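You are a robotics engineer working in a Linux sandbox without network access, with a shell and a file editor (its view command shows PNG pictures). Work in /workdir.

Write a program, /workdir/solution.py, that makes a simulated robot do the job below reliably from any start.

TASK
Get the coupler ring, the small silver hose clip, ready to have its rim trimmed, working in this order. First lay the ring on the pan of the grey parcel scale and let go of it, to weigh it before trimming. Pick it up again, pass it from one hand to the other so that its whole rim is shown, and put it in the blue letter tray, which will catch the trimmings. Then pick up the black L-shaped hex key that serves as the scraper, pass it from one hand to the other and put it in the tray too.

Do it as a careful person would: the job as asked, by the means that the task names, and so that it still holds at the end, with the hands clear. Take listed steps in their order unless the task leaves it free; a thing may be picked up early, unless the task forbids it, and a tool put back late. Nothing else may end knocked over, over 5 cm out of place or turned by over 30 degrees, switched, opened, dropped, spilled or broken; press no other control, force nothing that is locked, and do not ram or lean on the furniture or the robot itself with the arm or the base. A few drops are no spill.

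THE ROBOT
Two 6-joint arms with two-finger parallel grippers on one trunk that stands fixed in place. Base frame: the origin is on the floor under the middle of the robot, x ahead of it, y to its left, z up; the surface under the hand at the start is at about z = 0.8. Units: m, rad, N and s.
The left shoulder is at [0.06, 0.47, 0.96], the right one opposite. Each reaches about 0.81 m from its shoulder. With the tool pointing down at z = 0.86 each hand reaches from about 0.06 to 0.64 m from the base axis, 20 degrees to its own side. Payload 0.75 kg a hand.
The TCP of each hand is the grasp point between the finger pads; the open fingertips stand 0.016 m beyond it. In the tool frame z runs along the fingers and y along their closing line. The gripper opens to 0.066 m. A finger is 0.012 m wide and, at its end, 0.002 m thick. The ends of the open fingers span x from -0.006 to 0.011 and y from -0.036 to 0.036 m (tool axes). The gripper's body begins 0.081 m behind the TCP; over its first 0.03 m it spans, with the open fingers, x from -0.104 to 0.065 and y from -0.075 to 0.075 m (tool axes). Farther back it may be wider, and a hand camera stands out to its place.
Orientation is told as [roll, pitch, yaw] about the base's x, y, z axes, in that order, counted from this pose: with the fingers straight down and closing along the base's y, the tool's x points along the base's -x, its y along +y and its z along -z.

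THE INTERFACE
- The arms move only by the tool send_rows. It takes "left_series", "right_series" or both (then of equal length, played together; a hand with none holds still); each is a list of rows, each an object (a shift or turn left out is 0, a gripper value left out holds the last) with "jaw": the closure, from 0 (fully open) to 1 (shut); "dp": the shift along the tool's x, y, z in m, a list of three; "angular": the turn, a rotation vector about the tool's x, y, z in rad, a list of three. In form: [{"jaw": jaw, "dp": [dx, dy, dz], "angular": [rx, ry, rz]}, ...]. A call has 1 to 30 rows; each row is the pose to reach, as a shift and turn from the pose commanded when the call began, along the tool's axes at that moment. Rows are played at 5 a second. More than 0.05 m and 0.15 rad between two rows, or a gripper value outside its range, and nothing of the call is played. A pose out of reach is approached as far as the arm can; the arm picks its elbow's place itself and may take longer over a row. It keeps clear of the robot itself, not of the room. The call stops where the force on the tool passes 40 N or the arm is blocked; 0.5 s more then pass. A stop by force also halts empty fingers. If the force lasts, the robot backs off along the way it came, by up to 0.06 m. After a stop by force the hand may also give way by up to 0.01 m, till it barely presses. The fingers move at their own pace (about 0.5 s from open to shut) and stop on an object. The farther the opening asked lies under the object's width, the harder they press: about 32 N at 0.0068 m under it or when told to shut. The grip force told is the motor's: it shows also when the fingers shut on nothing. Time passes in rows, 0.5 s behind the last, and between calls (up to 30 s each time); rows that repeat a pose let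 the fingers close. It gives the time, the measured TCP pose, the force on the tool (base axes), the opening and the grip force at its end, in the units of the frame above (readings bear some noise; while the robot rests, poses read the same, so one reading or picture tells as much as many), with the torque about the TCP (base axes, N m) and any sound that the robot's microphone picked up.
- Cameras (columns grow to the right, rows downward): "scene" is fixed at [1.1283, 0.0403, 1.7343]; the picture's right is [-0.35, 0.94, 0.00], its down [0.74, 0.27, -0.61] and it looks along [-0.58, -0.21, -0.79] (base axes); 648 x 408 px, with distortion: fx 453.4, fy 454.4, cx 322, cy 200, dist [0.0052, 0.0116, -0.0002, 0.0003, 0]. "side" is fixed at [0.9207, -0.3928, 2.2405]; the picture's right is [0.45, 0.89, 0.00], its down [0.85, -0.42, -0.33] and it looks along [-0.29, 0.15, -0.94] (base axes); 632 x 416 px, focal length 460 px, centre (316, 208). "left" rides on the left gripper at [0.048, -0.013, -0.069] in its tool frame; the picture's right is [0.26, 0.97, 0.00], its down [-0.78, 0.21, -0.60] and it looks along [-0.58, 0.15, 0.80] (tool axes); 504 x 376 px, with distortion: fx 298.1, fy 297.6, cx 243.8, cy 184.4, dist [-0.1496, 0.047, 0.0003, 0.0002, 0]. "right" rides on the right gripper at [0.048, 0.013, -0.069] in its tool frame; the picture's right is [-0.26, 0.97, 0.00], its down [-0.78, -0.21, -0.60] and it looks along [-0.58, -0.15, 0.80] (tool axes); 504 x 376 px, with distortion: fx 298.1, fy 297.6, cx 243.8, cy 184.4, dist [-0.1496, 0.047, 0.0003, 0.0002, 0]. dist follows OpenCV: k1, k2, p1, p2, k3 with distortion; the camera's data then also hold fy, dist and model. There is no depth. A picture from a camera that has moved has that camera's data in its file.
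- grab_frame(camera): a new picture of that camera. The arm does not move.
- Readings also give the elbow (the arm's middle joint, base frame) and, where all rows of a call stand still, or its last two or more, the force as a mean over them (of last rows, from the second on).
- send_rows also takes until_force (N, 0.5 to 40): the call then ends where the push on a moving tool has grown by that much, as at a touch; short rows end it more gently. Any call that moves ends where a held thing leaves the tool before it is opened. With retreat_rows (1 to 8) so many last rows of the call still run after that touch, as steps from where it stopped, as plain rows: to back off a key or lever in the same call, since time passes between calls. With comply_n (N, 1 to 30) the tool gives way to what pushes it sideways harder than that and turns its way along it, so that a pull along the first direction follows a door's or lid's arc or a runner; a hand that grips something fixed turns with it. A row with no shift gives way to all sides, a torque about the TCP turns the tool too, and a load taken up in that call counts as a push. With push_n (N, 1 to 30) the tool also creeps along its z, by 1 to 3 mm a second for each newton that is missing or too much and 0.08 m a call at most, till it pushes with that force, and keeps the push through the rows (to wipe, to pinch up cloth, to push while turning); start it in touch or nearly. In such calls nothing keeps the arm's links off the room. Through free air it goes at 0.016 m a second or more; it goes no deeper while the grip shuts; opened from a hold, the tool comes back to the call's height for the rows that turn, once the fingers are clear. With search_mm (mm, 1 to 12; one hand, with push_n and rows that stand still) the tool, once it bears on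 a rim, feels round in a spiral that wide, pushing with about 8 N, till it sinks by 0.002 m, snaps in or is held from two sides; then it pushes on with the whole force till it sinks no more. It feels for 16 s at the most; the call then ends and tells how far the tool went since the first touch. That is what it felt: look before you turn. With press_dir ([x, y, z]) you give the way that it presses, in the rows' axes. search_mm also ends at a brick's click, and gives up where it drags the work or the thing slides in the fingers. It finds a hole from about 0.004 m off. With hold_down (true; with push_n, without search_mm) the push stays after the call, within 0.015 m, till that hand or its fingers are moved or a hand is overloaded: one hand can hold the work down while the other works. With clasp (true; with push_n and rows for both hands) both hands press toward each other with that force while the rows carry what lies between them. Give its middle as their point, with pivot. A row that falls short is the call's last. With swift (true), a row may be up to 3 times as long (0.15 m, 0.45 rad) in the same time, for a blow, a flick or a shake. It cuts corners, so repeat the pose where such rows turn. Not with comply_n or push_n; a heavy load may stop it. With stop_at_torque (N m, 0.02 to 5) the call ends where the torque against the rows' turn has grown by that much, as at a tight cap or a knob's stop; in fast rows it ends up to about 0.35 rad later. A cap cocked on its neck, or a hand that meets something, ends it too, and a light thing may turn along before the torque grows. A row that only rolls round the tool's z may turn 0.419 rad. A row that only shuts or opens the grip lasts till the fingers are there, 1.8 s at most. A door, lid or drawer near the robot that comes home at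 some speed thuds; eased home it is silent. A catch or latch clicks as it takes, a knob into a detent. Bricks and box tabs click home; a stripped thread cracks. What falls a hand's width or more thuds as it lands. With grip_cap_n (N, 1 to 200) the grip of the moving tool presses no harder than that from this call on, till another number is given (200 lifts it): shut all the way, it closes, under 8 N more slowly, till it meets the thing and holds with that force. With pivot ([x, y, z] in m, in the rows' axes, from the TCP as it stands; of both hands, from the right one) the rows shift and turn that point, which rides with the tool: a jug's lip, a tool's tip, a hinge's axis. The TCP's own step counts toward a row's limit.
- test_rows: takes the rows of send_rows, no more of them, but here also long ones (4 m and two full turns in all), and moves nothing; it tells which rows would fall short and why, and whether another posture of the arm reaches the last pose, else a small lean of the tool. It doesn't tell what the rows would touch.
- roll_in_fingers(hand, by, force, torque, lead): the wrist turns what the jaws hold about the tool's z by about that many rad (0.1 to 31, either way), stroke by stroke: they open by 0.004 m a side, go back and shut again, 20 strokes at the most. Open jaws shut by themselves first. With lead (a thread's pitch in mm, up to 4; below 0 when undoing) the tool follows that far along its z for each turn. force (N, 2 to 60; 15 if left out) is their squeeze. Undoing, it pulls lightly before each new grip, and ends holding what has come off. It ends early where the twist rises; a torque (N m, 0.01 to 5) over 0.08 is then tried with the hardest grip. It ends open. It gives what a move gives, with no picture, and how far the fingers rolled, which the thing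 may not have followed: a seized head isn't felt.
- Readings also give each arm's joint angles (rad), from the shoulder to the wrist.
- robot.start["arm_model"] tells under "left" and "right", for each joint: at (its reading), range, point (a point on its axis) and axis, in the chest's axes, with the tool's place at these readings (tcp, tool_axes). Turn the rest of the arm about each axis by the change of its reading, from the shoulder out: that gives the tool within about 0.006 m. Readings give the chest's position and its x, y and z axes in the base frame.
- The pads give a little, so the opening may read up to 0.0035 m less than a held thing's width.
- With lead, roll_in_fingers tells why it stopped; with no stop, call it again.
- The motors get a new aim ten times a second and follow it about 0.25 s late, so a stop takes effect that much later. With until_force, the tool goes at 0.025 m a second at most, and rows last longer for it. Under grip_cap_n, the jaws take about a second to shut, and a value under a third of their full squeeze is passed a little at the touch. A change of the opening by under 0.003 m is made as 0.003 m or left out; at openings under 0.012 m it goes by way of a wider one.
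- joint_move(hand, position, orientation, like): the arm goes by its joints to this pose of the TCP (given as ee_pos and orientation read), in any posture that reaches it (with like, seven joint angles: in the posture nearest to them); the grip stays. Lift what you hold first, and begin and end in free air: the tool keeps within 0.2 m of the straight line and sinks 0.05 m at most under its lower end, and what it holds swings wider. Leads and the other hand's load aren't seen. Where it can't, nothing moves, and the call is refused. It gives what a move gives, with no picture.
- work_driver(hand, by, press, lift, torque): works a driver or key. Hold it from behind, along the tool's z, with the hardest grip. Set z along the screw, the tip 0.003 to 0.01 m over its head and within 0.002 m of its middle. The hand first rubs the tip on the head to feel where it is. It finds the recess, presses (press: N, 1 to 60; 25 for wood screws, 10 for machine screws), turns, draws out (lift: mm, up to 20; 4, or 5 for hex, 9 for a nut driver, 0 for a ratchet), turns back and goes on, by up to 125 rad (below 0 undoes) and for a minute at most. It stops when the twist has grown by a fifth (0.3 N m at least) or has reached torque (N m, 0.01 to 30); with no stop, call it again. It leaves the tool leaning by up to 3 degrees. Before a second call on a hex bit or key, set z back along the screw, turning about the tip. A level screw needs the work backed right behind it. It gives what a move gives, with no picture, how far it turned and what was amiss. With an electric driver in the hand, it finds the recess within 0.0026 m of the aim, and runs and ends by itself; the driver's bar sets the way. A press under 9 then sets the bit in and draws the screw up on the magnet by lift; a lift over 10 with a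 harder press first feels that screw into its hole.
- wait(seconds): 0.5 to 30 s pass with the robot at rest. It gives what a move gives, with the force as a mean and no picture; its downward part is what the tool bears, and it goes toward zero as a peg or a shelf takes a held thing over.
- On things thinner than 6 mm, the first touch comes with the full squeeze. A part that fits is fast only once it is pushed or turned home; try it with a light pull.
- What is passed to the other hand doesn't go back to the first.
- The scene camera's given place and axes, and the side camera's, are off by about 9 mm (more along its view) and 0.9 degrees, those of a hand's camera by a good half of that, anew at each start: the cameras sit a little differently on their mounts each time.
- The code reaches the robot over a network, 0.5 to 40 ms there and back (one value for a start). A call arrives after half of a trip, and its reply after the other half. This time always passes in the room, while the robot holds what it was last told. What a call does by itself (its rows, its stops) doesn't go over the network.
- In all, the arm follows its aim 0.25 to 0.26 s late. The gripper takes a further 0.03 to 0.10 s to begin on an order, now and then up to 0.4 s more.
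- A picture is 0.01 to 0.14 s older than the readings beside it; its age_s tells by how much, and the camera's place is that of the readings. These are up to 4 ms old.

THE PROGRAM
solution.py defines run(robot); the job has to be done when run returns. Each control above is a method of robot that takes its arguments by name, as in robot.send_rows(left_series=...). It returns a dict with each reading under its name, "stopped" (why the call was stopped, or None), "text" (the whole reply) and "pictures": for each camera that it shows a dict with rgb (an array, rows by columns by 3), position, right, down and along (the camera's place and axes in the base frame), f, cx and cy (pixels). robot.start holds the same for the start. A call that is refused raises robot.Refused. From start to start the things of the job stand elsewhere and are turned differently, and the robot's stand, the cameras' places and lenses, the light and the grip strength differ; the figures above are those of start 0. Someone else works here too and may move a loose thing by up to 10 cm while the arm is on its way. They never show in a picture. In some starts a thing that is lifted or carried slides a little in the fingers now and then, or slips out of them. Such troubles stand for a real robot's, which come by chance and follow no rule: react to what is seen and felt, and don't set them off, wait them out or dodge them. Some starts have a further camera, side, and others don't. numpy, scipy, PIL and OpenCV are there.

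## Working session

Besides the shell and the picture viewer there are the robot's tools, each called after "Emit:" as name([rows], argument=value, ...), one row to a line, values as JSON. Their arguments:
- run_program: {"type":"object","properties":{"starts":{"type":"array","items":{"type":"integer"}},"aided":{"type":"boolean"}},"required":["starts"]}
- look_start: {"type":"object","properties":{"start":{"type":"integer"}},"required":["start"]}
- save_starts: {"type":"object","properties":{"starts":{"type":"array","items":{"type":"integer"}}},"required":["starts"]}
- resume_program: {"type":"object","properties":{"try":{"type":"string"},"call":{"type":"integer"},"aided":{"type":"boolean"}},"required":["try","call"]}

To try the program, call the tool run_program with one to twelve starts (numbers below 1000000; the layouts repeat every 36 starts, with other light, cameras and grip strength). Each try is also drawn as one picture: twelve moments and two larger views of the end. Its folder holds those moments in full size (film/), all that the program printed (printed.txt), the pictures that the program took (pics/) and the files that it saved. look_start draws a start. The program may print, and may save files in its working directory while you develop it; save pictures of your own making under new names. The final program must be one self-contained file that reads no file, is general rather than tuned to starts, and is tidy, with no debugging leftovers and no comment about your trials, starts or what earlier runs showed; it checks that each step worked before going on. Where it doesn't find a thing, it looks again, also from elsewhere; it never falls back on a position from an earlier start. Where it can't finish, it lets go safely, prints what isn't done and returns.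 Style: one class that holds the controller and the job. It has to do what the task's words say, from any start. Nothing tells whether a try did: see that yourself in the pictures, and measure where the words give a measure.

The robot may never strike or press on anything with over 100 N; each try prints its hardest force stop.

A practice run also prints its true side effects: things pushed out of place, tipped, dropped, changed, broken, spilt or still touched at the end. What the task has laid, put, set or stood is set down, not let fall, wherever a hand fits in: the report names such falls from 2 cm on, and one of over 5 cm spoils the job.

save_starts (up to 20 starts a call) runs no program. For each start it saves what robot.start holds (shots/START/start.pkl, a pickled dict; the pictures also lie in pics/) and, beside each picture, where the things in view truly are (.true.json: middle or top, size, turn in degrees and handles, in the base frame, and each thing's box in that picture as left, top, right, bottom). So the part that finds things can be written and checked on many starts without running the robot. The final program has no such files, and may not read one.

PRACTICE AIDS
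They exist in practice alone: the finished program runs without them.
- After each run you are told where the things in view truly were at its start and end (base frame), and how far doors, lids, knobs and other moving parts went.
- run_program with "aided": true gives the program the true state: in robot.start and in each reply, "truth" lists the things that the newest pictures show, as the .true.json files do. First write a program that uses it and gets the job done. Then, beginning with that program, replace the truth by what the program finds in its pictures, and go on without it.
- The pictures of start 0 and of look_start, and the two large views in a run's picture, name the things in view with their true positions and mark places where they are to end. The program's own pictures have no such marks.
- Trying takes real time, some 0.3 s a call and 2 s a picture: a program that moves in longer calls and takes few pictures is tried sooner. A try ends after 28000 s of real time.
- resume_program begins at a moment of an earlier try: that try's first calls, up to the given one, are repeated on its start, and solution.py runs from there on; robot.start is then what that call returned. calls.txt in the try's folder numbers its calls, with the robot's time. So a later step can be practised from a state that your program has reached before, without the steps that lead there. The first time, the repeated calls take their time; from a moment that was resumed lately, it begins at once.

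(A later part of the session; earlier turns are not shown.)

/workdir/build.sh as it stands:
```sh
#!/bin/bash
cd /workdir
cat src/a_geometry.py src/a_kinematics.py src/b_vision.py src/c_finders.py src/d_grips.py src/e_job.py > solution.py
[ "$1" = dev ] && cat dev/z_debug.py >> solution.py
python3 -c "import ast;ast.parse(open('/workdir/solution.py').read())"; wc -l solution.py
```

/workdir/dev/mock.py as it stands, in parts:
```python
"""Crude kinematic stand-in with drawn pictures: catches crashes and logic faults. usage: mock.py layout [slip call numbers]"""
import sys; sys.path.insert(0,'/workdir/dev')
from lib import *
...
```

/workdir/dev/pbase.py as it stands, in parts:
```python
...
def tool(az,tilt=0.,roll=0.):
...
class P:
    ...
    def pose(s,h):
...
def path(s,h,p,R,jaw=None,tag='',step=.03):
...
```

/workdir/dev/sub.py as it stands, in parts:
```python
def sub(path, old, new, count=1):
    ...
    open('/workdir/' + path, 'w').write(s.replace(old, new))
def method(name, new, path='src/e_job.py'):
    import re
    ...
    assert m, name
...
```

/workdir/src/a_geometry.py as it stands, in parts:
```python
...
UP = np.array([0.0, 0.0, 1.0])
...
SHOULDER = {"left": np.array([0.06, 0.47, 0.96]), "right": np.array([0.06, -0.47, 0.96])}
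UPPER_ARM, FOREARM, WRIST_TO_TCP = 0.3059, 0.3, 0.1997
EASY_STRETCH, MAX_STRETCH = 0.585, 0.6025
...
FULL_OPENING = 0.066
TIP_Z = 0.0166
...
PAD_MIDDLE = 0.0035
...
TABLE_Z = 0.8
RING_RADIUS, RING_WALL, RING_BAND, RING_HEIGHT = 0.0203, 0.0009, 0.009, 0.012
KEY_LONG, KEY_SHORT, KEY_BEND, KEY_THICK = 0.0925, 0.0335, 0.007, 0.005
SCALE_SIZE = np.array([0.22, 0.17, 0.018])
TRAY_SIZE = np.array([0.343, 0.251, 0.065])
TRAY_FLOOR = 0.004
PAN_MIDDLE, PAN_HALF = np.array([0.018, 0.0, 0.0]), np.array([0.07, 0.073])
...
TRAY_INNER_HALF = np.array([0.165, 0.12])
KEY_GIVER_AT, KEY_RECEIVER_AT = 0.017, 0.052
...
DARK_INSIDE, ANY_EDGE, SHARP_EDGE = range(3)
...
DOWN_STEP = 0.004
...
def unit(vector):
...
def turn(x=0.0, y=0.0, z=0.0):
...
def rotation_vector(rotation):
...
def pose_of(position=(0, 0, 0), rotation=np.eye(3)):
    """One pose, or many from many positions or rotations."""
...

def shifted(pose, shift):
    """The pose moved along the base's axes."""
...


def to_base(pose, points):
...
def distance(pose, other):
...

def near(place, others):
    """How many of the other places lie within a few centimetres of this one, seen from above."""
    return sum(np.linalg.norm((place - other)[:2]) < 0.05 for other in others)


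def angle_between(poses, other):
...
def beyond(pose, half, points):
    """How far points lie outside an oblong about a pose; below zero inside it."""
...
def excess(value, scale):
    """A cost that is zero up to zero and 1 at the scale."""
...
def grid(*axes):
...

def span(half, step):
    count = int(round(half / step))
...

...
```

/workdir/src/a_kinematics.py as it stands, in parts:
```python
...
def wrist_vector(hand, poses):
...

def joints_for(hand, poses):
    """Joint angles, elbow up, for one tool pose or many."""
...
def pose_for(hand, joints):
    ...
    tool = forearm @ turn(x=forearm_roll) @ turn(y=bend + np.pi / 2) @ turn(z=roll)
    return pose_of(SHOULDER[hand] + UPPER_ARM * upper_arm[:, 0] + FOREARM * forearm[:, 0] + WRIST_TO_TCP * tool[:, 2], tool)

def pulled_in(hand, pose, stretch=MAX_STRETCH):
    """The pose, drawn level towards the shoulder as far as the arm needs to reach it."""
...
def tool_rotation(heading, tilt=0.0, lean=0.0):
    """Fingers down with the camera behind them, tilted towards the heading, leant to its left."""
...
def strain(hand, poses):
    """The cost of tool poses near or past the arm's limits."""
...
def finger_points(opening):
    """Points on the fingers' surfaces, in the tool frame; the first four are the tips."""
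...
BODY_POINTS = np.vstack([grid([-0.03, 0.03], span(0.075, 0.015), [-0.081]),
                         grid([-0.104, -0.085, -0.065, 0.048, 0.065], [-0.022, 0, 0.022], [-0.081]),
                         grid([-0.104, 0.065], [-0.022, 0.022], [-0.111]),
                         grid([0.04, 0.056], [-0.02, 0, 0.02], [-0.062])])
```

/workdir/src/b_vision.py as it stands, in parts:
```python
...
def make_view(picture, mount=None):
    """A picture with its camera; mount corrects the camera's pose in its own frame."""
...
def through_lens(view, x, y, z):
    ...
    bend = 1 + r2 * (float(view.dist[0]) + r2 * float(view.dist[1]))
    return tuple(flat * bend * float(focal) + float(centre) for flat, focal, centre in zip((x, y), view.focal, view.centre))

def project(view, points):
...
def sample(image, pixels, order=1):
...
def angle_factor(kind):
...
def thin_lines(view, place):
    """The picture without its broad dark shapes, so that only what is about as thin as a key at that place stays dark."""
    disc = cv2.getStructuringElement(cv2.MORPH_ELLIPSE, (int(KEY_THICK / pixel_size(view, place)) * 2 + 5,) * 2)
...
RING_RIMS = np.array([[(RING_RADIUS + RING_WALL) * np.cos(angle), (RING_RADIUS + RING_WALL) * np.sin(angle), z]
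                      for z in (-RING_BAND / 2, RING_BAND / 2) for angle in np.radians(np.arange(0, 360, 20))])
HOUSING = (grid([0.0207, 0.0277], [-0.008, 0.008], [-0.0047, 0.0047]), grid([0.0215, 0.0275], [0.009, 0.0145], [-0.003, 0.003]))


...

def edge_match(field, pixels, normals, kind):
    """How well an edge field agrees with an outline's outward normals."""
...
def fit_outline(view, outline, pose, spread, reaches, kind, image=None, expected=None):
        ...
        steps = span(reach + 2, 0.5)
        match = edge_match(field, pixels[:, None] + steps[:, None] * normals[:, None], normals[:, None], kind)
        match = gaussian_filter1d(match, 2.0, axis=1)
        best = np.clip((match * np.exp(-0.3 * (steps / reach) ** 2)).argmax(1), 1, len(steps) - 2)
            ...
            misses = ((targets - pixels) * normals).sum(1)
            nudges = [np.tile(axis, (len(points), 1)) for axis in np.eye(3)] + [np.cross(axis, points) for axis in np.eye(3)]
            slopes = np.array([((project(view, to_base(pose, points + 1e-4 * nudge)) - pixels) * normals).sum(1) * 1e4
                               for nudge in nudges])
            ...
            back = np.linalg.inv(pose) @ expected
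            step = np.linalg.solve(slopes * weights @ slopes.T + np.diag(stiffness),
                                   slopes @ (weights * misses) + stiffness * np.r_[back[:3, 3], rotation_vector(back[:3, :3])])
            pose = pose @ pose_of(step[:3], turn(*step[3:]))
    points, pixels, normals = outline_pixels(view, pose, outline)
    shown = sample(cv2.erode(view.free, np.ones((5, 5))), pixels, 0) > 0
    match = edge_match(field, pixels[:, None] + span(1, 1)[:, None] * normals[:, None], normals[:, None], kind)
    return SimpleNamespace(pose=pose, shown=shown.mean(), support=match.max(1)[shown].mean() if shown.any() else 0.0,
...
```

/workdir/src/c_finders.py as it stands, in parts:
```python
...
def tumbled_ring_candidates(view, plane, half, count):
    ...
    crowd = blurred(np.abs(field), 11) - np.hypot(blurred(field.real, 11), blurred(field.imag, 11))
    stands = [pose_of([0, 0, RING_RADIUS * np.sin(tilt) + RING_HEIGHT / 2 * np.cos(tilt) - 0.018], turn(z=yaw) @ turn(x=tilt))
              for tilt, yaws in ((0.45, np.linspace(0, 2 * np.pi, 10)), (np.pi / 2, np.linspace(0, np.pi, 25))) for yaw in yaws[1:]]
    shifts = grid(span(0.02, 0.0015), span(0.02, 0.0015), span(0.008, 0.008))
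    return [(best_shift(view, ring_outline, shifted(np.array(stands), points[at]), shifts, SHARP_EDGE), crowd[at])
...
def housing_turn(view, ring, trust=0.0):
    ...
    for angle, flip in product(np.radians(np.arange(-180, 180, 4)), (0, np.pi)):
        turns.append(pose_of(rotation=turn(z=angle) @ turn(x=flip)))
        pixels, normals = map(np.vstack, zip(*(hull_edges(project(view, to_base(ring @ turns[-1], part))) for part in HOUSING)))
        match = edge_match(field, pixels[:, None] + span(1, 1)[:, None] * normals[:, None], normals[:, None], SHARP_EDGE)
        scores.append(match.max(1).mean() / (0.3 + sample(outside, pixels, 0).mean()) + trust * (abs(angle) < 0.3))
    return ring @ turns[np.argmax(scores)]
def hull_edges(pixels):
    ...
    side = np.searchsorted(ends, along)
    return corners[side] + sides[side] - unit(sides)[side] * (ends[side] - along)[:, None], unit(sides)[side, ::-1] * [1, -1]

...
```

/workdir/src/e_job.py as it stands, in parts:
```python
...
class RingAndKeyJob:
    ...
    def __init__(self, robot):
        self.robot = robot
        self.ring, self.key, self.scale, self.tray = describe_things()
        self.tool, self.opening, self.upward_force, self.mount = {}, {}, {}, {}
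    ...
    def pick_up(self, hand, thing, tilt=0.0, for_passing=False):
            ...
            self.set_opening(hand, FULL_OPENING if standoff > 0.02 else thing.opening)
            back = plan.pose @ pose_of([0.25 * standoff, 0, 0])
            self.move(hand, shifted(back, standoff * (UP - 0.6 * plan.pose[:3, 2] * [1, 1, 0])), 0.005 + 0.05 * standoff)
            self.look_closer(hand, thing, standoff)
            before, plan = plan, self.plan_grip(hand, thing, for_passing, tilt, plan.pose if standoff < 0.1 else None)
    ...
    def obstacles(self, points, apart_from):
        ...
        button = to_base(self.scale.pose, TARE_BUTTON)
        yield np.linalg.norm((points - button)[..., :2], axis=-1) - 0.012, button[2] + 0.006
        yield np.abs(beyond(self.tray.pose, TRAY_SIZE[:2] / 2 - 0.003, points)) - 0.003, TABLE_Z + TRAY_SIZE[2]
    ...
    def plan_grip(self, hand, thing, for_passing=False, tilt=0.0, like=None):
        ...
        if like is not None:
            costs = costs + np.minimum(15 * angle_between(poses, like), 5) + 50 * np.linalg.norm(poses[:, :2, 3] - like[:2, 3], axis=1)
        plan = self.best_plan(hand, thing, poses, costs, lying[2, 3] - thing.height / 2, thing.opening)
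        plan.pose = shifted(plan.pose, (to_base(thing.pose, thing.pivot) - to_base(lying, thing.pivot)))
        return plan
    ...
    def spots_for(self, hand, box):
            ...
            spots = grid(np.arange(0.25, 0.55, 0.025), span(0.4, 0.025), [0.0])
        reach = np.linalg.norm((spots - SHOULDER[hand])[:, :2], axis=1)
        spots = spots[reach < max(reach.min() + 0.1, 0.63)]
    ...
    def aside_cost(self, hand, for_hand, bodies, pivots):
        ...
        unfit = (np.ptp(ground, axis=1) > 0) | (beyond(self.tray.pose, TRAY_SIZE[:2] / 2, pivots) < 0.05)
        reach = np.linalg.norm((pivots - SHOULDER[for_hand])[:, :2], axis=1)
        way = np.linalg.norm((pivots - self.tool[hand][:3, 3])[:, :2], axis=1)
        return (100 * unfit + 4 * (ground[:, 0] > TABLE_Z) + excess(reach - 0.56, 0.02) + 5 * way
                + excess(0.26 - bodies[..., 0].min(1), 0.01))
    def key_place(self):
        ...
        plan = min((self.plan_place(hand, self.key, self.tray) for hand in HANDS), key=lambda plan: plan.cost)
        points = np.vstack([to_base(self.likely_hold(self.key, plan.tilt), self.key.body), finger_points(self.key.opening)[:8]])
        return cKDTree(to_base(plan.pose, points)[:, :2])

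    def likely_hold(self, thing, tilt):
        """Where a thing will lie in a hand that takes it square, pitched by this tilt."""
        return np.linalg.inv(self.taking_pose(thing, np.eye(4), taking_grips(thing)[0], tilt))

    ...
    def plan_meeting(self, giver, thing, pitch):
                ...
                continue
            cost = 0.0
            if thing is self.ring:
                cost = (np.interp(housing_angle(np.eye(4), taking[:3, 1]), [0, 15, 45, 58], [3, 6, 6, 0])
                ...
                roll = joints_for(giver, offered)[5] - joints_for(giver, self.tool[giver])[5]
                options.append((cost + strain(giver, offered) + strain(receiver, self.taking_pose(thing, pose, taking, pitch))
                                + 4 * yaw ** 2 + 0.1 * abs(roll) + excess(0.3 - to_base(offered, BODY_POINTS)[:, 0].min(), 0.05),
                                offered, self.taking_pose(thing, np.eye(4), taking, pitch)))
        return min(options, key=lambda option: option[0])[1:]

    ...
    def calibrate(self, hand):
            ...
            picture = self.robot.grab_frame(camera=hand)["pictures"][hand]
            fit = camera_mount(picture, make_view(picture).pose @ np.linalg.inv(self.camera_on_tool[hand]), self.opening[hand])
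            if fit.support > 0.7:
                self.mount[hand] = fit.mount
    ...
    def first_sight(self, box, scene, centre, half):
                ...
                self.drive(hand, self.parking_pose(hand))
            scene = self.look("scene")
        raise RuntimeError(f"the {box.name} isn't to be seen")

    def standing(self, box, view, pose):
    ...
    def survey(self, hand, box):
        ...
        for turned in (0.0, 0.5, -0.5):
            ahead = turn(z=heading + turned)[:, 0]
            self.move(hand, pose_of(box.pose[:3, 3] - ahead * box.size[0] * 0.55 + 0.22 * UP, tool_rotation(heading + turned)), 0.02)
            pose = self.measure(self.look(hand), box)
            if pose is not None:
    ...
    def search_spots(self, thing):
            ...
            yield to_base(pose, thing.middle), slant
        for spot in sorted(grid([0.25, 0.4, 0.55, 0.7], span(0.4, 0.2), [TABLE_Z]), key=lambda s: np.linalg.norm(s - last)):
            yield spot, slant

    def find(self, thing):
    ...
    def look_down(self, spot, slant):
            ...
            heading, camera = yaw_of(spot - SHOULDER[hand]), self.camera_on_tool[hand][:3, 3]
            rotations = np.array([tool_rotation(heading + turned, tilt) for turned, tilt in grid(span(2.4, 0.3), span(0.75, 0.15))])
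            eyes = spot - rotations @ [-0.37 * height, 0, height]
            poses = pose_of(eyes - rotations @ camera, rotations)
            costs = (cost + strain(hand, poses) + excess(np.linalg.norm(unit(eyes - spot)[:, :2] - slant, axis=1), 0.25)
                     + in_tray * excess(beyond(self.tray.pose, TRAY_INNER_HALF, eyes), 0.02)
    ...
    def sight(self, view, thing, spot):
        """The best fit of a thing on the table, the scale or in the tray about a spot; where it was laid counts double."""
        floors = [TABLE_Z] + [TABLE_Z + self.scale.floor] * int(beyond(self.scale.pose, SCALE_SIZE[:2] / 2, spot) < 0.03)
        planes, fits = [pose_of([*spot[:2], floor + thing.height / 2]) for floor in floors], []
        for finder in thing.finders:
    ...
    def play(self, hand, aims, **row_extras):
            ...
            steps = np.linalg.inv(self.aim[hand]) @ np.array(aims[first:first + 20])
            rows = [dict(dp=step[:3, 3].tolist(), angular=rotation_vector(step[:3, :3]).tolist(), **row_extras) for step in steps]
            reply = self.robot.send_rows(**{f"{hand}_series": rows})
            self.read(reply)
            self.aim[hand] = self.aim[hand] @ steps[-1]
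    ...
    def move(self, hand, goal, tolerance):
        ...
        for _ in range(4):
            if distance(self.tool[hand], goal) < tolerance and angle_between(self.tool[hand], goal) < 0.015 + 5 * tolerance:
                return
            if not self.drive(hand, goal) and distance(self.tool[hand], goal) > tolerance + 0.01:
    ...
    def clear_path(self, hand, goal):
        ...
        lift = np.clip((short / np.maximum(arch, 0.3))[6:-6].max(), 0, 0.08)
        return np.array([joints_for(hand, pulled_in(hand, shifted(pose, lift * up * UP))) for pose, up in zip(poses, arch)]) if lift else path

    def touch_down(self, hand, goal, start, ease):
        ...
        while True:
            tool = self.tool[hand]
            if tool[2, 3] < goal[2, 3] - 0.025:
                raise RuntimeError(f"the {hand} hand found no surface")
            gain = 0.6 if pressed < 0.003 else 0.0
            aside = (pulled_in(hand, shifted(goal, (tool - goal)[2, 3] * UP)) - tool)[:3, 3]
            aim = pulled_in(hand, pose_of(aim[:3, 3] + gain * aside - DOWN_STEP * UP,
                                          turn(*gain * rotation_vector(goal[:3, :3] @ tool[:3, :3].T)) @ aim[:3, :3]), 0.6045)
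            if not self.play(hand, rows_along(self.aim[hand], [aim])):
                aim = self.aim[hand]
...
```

```bash
cd /workdir; cat > /tmp/p.py <<'EOF'
import sys,re; sys.path.insert(0,'/workdir/dev')
from sub import *
V,C,G,J,A,K='src/b_vision.py','src/c_finders.py','src/d_grips.py','src/e_job.py','src/a_geometry.py','src/a_kinematics.py'
def rx(f,pat,new):
    s=open(f).read(); t,n=re.subn(pat,new,s); open(f,'w').write(t); return n
# helpers
for f in (V,C,G,J,K):
    rx(f,r'pose_of\(rotation=turn\(([^()]*)\)\)',r'twist(\1)')
    rx(f,r'to_base\(thing\.pose, thing\.middle\)','middle_of(thing)')
    rx(f,r'np\.linalg\.norm\(wrist_vector\((\w+), ([\w.\[\]]+)\)(, axis=-1)?\)',r'stretch_of(\1, \2)')
sub(A,'def shifted(','''def twist(x=0.0, y=0.0, z=0.0):
    return pose_of(rotation=turn(x, y, z))


def shifted(''')
sub(A,'''def near(place''','''def level_distance(points, others):
    return np.linalg.norm(points[..., :2] - others[..., :2], axis=-1)


def near(place''')
sub(A,'sum(np.linalg.norm((place - other)[:2]) < 0.05 for','sum(level_distance(place, other) < 0.05 for')
sub(A,'def span(half','''def full_turn(degrees):
    return np.radians(np.arange(0, 360, degrees))


def span(half''')
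for f in (V,C,G,J): rx(f,r'np\.radians\(np\.arange\(0, 360, (\d+)\)\)',r'full_turn(\1)')
sub(K,'def joints_for(','''def stretch_of(hand, poses):
    return np.linalg.norm(wrist_vector(hand, poses), axis=-1)


def joints_for(''')
sub(K,'''    return pose_of(SHOULDER[hand] + UPPER_ARM * upper_arm[:, 0] + FOREARM * forearm[:, 0] + WRIST_TO_TCP * tool[:, 2], tool)''',
'''    wrist = SHOULDER[hand] + UPPER_ARM * upper_arm[:, 0] + FOREARM * forearm[:, 0]
    return pose_of(wrist + WRIST_TO_TCP * tool[:, 2], tool)''')
sub(V,'''    return tuple(flat * bend * float(focal) + float(centre) for flat, focal, centre in zip((x, y), view.focal, view.centre))''',
'''    (fx, fy), (cx, cy) = view.focal.tolist(), view.centre.tolist()
    return x * bend * fx + cx, y * bend * fy + cy''')
sub(V,'"""The picture without its broad dark shapes, so that only what is about as thin as a key at that place stays dark."""','"""The picture without its broad dark shapes: only what is about as thin as a key at that place stays dark."""')
sub(V,'''HOUSING = (grid([0.0207, 0.0277], [-0.008, 0.008], [-0.0047, 0.0047]), grid(''','''HOUSING = (grid([0.0207, 0.0277], [-0.008, 0.008], [-0.0047, 0.0047]),
           grid(''')
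method('edge_match','''
def edge_match(field, pixels, normals, steps, kind):
    """How well an edge field agrees with an outline's outward normals, at these steps along each of them."""
    across = pixels[:, None] + steps[:, None] * normals[:, None]
    return (sample(field, across) * np.conj((normals @ [1, 1j])[:, None] ** angle_factor(kind))).real
''',V)
sub(V,'edge_match(field, pixels[:, None] + steps[:, None] * normals[:, None], normals[:, None], kind)\n        match = gaussian_filter1d(match, 2.0, axis=1)','gaussian_filter1d(edge_match(field, pixels, normals, steps, kind), 2.0, axis=1)')
sub(V,'edge_match(field, pixels[:, None] + span(1, 1)[:, None] * normals[:, None], normals[:, None], kind)','edge_match(field, pixels, normals, span(1, 1), kind)')
sub(V,'''            nudges = [np.tile(axis, (len(points), 1)) for axis in np.eye(3)] + [np.cross(axis, points) for axis in np.eye(3)]
''','''            nudges = list(np.eye(3)) + [np.cross(axis, points) for axis in np.eye(3)]
''')
sub(V,'''            step = np.linalg.solve(slopes * weights @ slopes.T + np.diag(stiffness),
                                   slopes @ (weights * misses) + stiffness * np.r_[back[:3, 3], rotation_vector(back[:3, :3])])
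''','''            pull = stiffness * np.r_[back[:3, 3], rotation_vector(back[:3, :3])]
            step = np.linalg.solve(slopes * weights @ slopes.T + np.diag(stiffness), slopes @ (weights * misses) + pull)
''')
sub(C,'''    stands = [pose_of([0, 0, RING_RADIUS * np.sin(tilt) + RING_HEIGHT / 2 * np.cos(tilt) - 0.018], turn(z=yaw) @ turn(x=tilt))
              for tilt, yaws in ((0.45, np.linspace(0, 2 * np.pi, 10)), (np.pi / 2, np.linspace(0, np.pi, 25))) for yaw in yaws[1:]]
''','''    stands = []
    for tilt, yaws in ((0.45, full_turn(40)), (np.pi / 2, full_turn(15) / 2)):
        height = RING_RADIUS * np.sin(tilt) + RING_HEIGHT / 2 * np.cos(tilt)
        stands += [pose_of((height - 0.018) * UP, turn(z=yaw) @ turn(x=tilt)) for yaw in yaws]
''')
sub(C,'''        pixels, normals = map(np.vstack, zip(*(hull_edges(project(view, to_base(ring @ turns[-1], part))) for part in HOUSING)))
        match = edge_match(field, pixels[:, None] + span(1, 1)[:, None] * normals[:, None], normals[:, None], SHARP_EDGE)
''','''        hulls = [hull_edges(project(view, to_base(ring @ turns[-1], part))) for part in HOUSING]
        pixels, normals = map(np.vstack, zip(*hulls))
        match = edge_match(field, pixels, normals, span(1, 1), SHARP_EDGE)
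''')
sub(C,'''    return corners[side] + sides[side] - unit(sides)[side] * (ends[side] - along)[:, None], unit(sides)[side, ::-1] * [1, -1]''',
'''    tangents = unit(sides)[side]
    return corners[side] + sides[side] - tangents * (ends[side] - along)[:, None], tangents[:, ::-1] * [1, -1]''')
method('describe_things','''
def loose_thing(**traits):
    """The ring or the key: how it looks, how it is held, and what has become of it so far.

    A sight of it is sure, faint or nothing by its quality; a closer fit has to be borne out by the picture.
    """
    return SimpleNamespace(pose=None, receiver=None, laid=False, roll=0.0, doubted=[], searches=0, **traits)


def describe_things():
    """The ring, the key, the scale and the tray; their poses are filled in as they are seen."""
    ring = loose_thing(
        name="ring", outline=ring_outline, edges=SHARP_EDGE, finders=(ring_candidates, tumbled_ring_candidates),
        sure=0.39, faint=0.18, borne_out=0.38, tilts=(0.07, 0.07, 0.1), turns=[0.0],
        middle=np.zeros(3), pivot=np.zeros(3), height=RING_HEIGHT, widths=(0.036, 0.053), opening=FULL_OPENING,
        body=np.vstack([RING_RIMS[::2], [[0, 0, 0], [0.028, 0.014, 0], [0.028, -0.008, 0]]]))
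    key = loose_thing(
        name="key", outline=key_outline, edges=DARK_INSIDE, finders=(key_candidates,),
        sure=0.42, faint=0.11, borne_out=0.43, tilts=(0.06, 0.02, 0.1), turns=span(0.1, 0.05),
        middle=np.array([0.055, 0.008, 0]), pivot=np.array([KEY_GIVER_AT, 0, 0]), height=KEY_THICK,
        widths=(0.002, 0.009), opening=0.024,
        body=np.vstack([key_axis(0.008)[first::2] + (first - 0.5) * KEY_THICK * UP for first in (0, 1)]))
    scale = SimpleNamespace(
        name="scale", outline=scale_outline, edges=ANY_EDGE, image=lambda view: view.light, size=SCALE_SIZE,
        middle=pose_of(PAN_MIDDLE), inner=PAN_HALF, floor=SCALE_SIZE[2], pose=None, in_scene=None, surveyor=None)
    tray = SimpleNamespace(
        name="tray", outline=tray_outline, edges=DARK_INSIDE, image=not_blue, size=TRAY_SIZE,
        middle=np.eye(4), inner=TRAY_INNER_HALF, floor=TRAY_FLOOR, pose=None, in_scene=None, surveyor=None)
    return ring, key, scale, tray


def middle_of(thing):
    return to_base(thing.pose, thing.middle)
''',G)
sub(G,'[pose_of(rotation=turn(z=roll) @ turn(x=flip)) for roll in full_turn(4) for flip in (0, np.pi)]','[twist(z=roll) @ twist(x=flip) for roll in full_turn(4) for flip in (0, np.pi)]')
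sub(C,'pose_of(rotation=turn(z=angle) @ turn(x=flip))','twist(z=angle) @ twist(x=flip)')
sub(J,'''            back = plan.pose @ pose_of([0.25 * standoff, 0, 0])
            self.move(hand, shifted(back, standoff * (UP - 0.6 * plan.pose[:3, 2] * [1, 1, 0])), 0.005 + 0.05 * standoff)
''','''            back = UP + 0.25 * plan.pose[:3, 0] - 0.6 * plan.pose[:3, 2] * [1, 1, 0]
            self.move(hand, shifted(plan.pose, standoff * back), 0.005 + 0.05 * standoff)
''')
sub(J,'''            if box_pose is not None and np.linalg.norm(meant - middle_of(thing)) < 0.04:
                box.pose = shifted(box.pose, (box_pose[:3, 3] - box.pose[:3, 3] + meant - middle_of(thing)) * [1, 1, 0])
''','''            miss = meant - middle_of(thing)
            if box_pose is not None and np.linalg.norm(miss) < 0.04:
                box.pose = shifted(box.pose, ((box_pose - box.pose)[:3, 3] + miss) * [1, 1, 0])
''')
sub(J,'''            costs = costs + np.minimum(15 * angle_between(poses, like), 5) + 50 * np.linalg.norm(poses[:, :2, 3] - like[:2, 3], axis=1)
''','''            costs += np.minimum(15 * angle_between(poses, like), 5) + 50 * level_distance(poses[:, :3, 3], like[:3, 3])
''')
sub(J,'''        points = np.vstack([to_base(self.likely_hold(self.key, plan.tilt), self.key.body), finger_points(self.key.opening)[:8]])
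        return cKDTree(to_base(plan.pose, points)[:, :2])''','''        body = to_base(self.likely_hold(self.key, plan.tilt), self.key.body)
        return cKDTree(to_base(plan.pose, np.vstack([body, finger_points(self.key.opening)[:8]]))[:, :2])''')
sub(J,'''                options.append((cost + strain(giver, offered) + strain(receiver, self.taking_pose(thing, pose, taking, pitch))
                                + 4 * yaw ** 2 + 0.1 * abs(roll) + excess(0.3 - to_base(offered, BODY_POINTS)[:, 0].min(), 0.05),
                                offered, self.taking_pose(thing, np.eye(4), taking, pitch)))
''','''                strains = strain(giver, offered) + strain(receiver, pose @ grip)
                cramped = excess(0.3 - to_base(offered, BODY_POINTS)[:, 0].min(), 0.05)
                options.append((cost + strains + cramped + 4 * yaw ** 2 + 0.1 * abs(roll), offered, grip))
''')
sub(J,'''            cost = 0.0
            if thing is self.ring:''','''            cost, grip = 0.0, pitched_grip(thing, taking, pitch)
            if thing is self.ring:''')
method('taking_pose','')
sub(J,'np.linalg.inv(self.taking_pose(thing, np.eye(4), taking_grips(thing)[0], tilt))','np.linalg.inv(pitched_grip(thing, taking_grips(thing)[0], tilt))')
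s=open(G).read().rstrip('\n')+'''


def pitched_grip(thing, taking, pitch):
    """The receiving tool's pose in the thing's frame for one of the taking grips, pitched about its closing line."""
    on_housing = thing.name == "ring" and housing_angle(np.eye(4), taking[:3, 1]) < 30
    depth = 0.0065 if thing.name == "ring" else 0.0085
    return pose_of([0.003 * on_housing, 0, 0]) @ taking @ twist(y=-pitch) @ pose_of([-PAD_MIDDLE, 0, depth - TIP_Z])

'''
open(G,'w').write(s)
sub(J,'''            fit = camera_mount(picture, make_view(picture).pose @ np.linalg.inv(self.camera_on_tool[hand]), self.opening[hand])
''','''            tool = make_view(picture).pose @ np.linalg.inv(self.camera_on_tool[hand])
            fit = camera_mount(picture, tool, self.opening[hand])
''')
sub(J,'''        scene = self.look("scene")
        stayed = fit_outline(scene, box.outline, box.in_scene, [0.002] * 3 + [0.01] * 3, (3, 2), box.edges, box.image(scene))
''','''        scene, spread = self.look("scene"), [0.002] * 3 + [0.01] * 3
        stayed = fit_outline(scene, box.outline, box.in_scene, spread, (3, 2), box.edges, box.image(scene))
''')
sub(J,'''            ahead = turn(z=heading + turned)[:, 0]
            self.move(hand, pose_of(box.pose[:3, 3] - ahead * box.size[0] * 0.55 + 0.22 * UP, tool_rotation(heading + turned)), 0.02)
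''','''            outlook = box.pose[:3, 3] + turn(z=heading + turned) @ [-0.55 * box.size[0], 0, 0.22]
            self.move(hand, pose_of(outlook, tool_rotation(heading + turned)), 0.02)
''')
sub(J,'''        for spot in sorted(grid([0.25, 0.4, 0.55, 0.7], span(0.4, 0.2), [TABLE_Z]), key=lambda s: np.linalg.norm(s - last)):
            yield spot, slant
''','''        spots = grid([0.25, 0.4, 0.55, 0.7], span(0.4, 0.2), [TABLE_Z])
        yield from product(spots[level_distance(spots, last).argsort()], [slant])
''')
sub(J,'''            rotations = np.array([tool_rotation(heading + turned, tilt) for turned, tilt in grid(span(2.4, 0.3), span(0.75, 0.15))])
''','''            rotations = np.array([tool_rotation(*angles) for angles in grid(heading + span(2.4, 0.3), span(0.75, 0.15))])
''')
sub(J,'excess(np.linalg.norm(unit(eyes - spot)[:, :2] - slant, axis=1), 0.25)','excess(level_distance(unit(eyes - spot), slant), 0.25)')
sub(J,'"""The best fit of a thing on the table, the scale or in the tray about a spot; where it was laid counts double."""','"""The best fit of a thing that lies about a spot; where it was last laid, a fit counts double."""')
sub(J,'''        floors = [TABLE_Z] + [TABLE_Z + self.scale.floor] * int(beyond(self.scale.pose, SCALE_SIZE[:2] / 2, spot) < 0.03)
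''','''        by_scale = beyond(self.scale.pose, SCALE_SIZE[:2] / 2, spot) < 0.03
        floors = [TABLE_Z, TABLE_Z + self.scale.floor] if by_scale else [TABLE_Z]
''')
sub(J,'''            rows = [dict(dp=step[:3, 3].tolist(), angular=rotation_vector(step[:3, :3]).tolist(), **row_extras) for step in steps]
''','''            rows = [dict(dp=step[:3, 3].tolist(), angular=rotation_vector(step[:3, :3]).tolist(), **row_extras)
                    for step in steps]
''')
sub(J,'''            if distance(self.tool[hand], goal) < tolerance and angle_between(self.tool[hand], goal) < 0.015 + 5 * tolerance:
''','''            tool = self.tool[hand]
            if distance(tool, goal) < tolerance and angle_between(tool, goal) < 0.015 + 5 * tolerance:
''')
sub(J,'''        return np.array([joints_for(hand, pulled_in(hand, shifted(pose, lift * up * UP))) for pose, up in zip(poses, arch)]) if lift else path
''','''        arched = [pulled_in(hand, shifted(pose, lift * up * UP)) for pose, up in zip(poses, arch)]
        return joints_for(hand, np.array(arched)) if lift else path
''')
sub(J,'''            aim = pulled_in(hand, pose_of(aim[:3, 3] + gain * aside - DOWN_STEP * UP,
                                          turn(*gain * rotation_vector(goal[:3, :3] @ tool[:3, :3].T)) @ aim[:3, :3]), 0.6045)
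''','''            righting = turn(*gain * rotation_vector(goal[:3, :3] @ tool[:3, :3].T))
            aim = pose_of(aim[:3, 3] + gain * aside - DOWN_STEP * UP, righting @ aim[:3, :3])
            aim = pulled_in(hand, aim, MAX_STRETCH + 0.002)
''')
sub(J,'np.linalg.norm((points - button)[..., :2], axis=-1)','level_distance(points, button)')
sub(J,'np.linalg.norm((spots - SHOULDER[hand])[:, :2], axis=1)','level_distance(spots, SHOULDER[hand])')
sub(J,'''        reach = np.linalg.norm((pivots - SHOULDER[for_hand])[:, :2], axis=1)
        way = np.linalg.norm((pivots - self.tool[hand][:3, 3])[:, :2], axis=1)
''','''        reach, way = level_distance(pivots, SHOULDER[for_hand]), level_distance(pivots, self.tool[hand][:3, 3])
''')
sub(J,'shifted(plan.pose, (to_base(thing.pose, thing.pivot) - to_base(lying, thing.pivot)))','shifted(plan.pose, to_base(thing.pose, thing.pivot) - to_base(lying, thing.pivot))')
EOF
python3 /tmp/p.py; grep -n '.\{121,\}' src/*.py; ./build.sh dev && python3 dev/names.py && python3 dev/mock.py 3 2>&1 | tail -3
```

```text
src/e_job.py:431:            fit = camera_mount(picture, make_view(picture).pose @ np.linalg.inv(self.camera_on_tool[hand]), self.opening[hand])
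src/e_job.py:458:        stayed = fit_outline(scene, box.outline, box.in_scene, [0.002] * 3 + [0.01] * 3, (3, 2), box.edges, box.image(scene))
src/e_job.py:480:            self.move(hand, pose_of(box.pose[:3, 3] - ahead * box.size[0] * 0.55 + 0.22 * UP, tool_rotation(heading + turned)), 0.02)
src/e_job.py:508:        for spot in sorted(grid([0.25, 0.4, 0.55, 0.7], span(0.4, 0.2), [TABLE_Z]), key=lambda s: np.linalg.norm(s - last)):
src/e_job.py:549:            rotations = np.array([tool_rotation(heading + turned, tilt) for turned, tilt in grid(span(2.4, 0.3), span(0.75, 0.15))])
src/e_job.py:565:        """The best fit of a thing on the table, the scale or in the tray about a spot; where it was laid counts double."""
src/e_job.py:566:        floors = [TABLE_Z] + [TABLE_Z + self.scale.floor] * int(beyond(self.scale.pose, SCALE_SIZE[:2] / 2, spot) < 0.03)
src/e_job.py:655:            rows = [dict(dp=step[:3, 3].tolist(), angular=rotation_vector(step[:3, :3]).tolist(), **row_extras) for step in steps]
src/e_job.py:696:            if distance(self.tool[hand], goal) < tolerance and angle_between(self.tool[hand], goal) < 0.015 + 5 * tolerance:
src/e_job.py:716:        return np.array([joints_for(hand, pulled_in(hand, shifted(pose, lift * up * UP))) for pose, up in zip(poses, arch)]) if lift else path
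src/e_job.py:731:                                          turn(*gain * rotation_vector(goal[:3, :3] @ tool[:3, :3].T)) @ aim[:3, :3]), 0.6045)
1630 solution.py
undefined {'pitched_grip'}
no such attr set() unused methods set()
unused set()
long lines 15
    cost, grip = 0.0, pitched_grip(thing, taking, pitch)
                      ^^^^^^^^^^^^
NameError: name 'pitched_grip' is not definedTraceback (most recent call last):
  File "/tmp/p.py", line 137, in <module>
    method('taking_pose','')
    ~~~~~~^^^^^^^^^^^^^^^^^^
  File "/workdir/dev/sub.py", line 11, in method
    assert m, name
           ^
AssertionError: taking_pose
```

```bash
cd /workdir; python3 - <<'EOF'
s=open('/tmp/p.py').read()
head=s[:s.index('# helpers')]
tail=s[s.index("method('taking_pose','')"):].replace("method('taking_pose','')","rx(J,r'(?s)    def taking_pose\\(.*?(?=    def plan_meeting)','')")
open('/tmp/p2.py','w').write(head+tail)
EOF
python3 /tmp/p2.py; grep -n '.\{121,\}' src/*.py; ./build.sh dev && python3 dev/names.py && python3 dev/mock.py 3 2>&1 | tail -3; python3 dev/mock.py 13 2 5 2>&1 | tail -3
```

```text
src/e_job.py:542:            rotations = np.array([tool_rotation(*angles) for angles in grid(heading + span(2.4, 0.3), span(0.75, 0.15))])
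1635 solution.py
undefined set()
no such attr set() unused methods set()
unused set()
long lines 12
3 calls 185 ['ring laid by left on 0.818', 'ring passed', 'ring laid by right on 0.804', 'key passed', 'key laid by right on 0.804']
74 Trouble in passing the ring and putting it in the tray: the ring slipped out of the right hand
13 calls 281 ['ring laid by right on 0.818', 'ring fell by right on 0.818', 'ring laid by right on 0.800', 'ring passed', 'ring laid by right on 0.804', 'key laid by left on 0.800', 'key passed', 'key laid by right on 0.804']
```

```bash
cd /workdir; python3 - <<'EOF'
import sys; sys.path.insert(0,'dev')
from sub import *
sub('src/e_job.py','''            rotations = np.array([tool_rotation(*angles) for angles in grid(heading + span(2.4, 0.3), span(0.75, 0.15))])
''','''            angles = grid(heading + span(2.4, 0.3), span(0.75, 0.15))
            rotations = np.array([tool_rotation(*heading_and_tilt) for heading_and_tilt in angles])
''')
EOF
./build.sh dev && python3 dev/names.py && python3 dev/mock.py 3 2>&1 | tail -3
```

```text
1636 solution.py
undefined set()
no such attr set() unused methods set()
unused set()
long lines 12
3 calls 185 ['ring laid by left on 0.818', 'ring passed', 'ring laid by right on 0.804', 'key passed', 'key laid by right on 0.804']
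```

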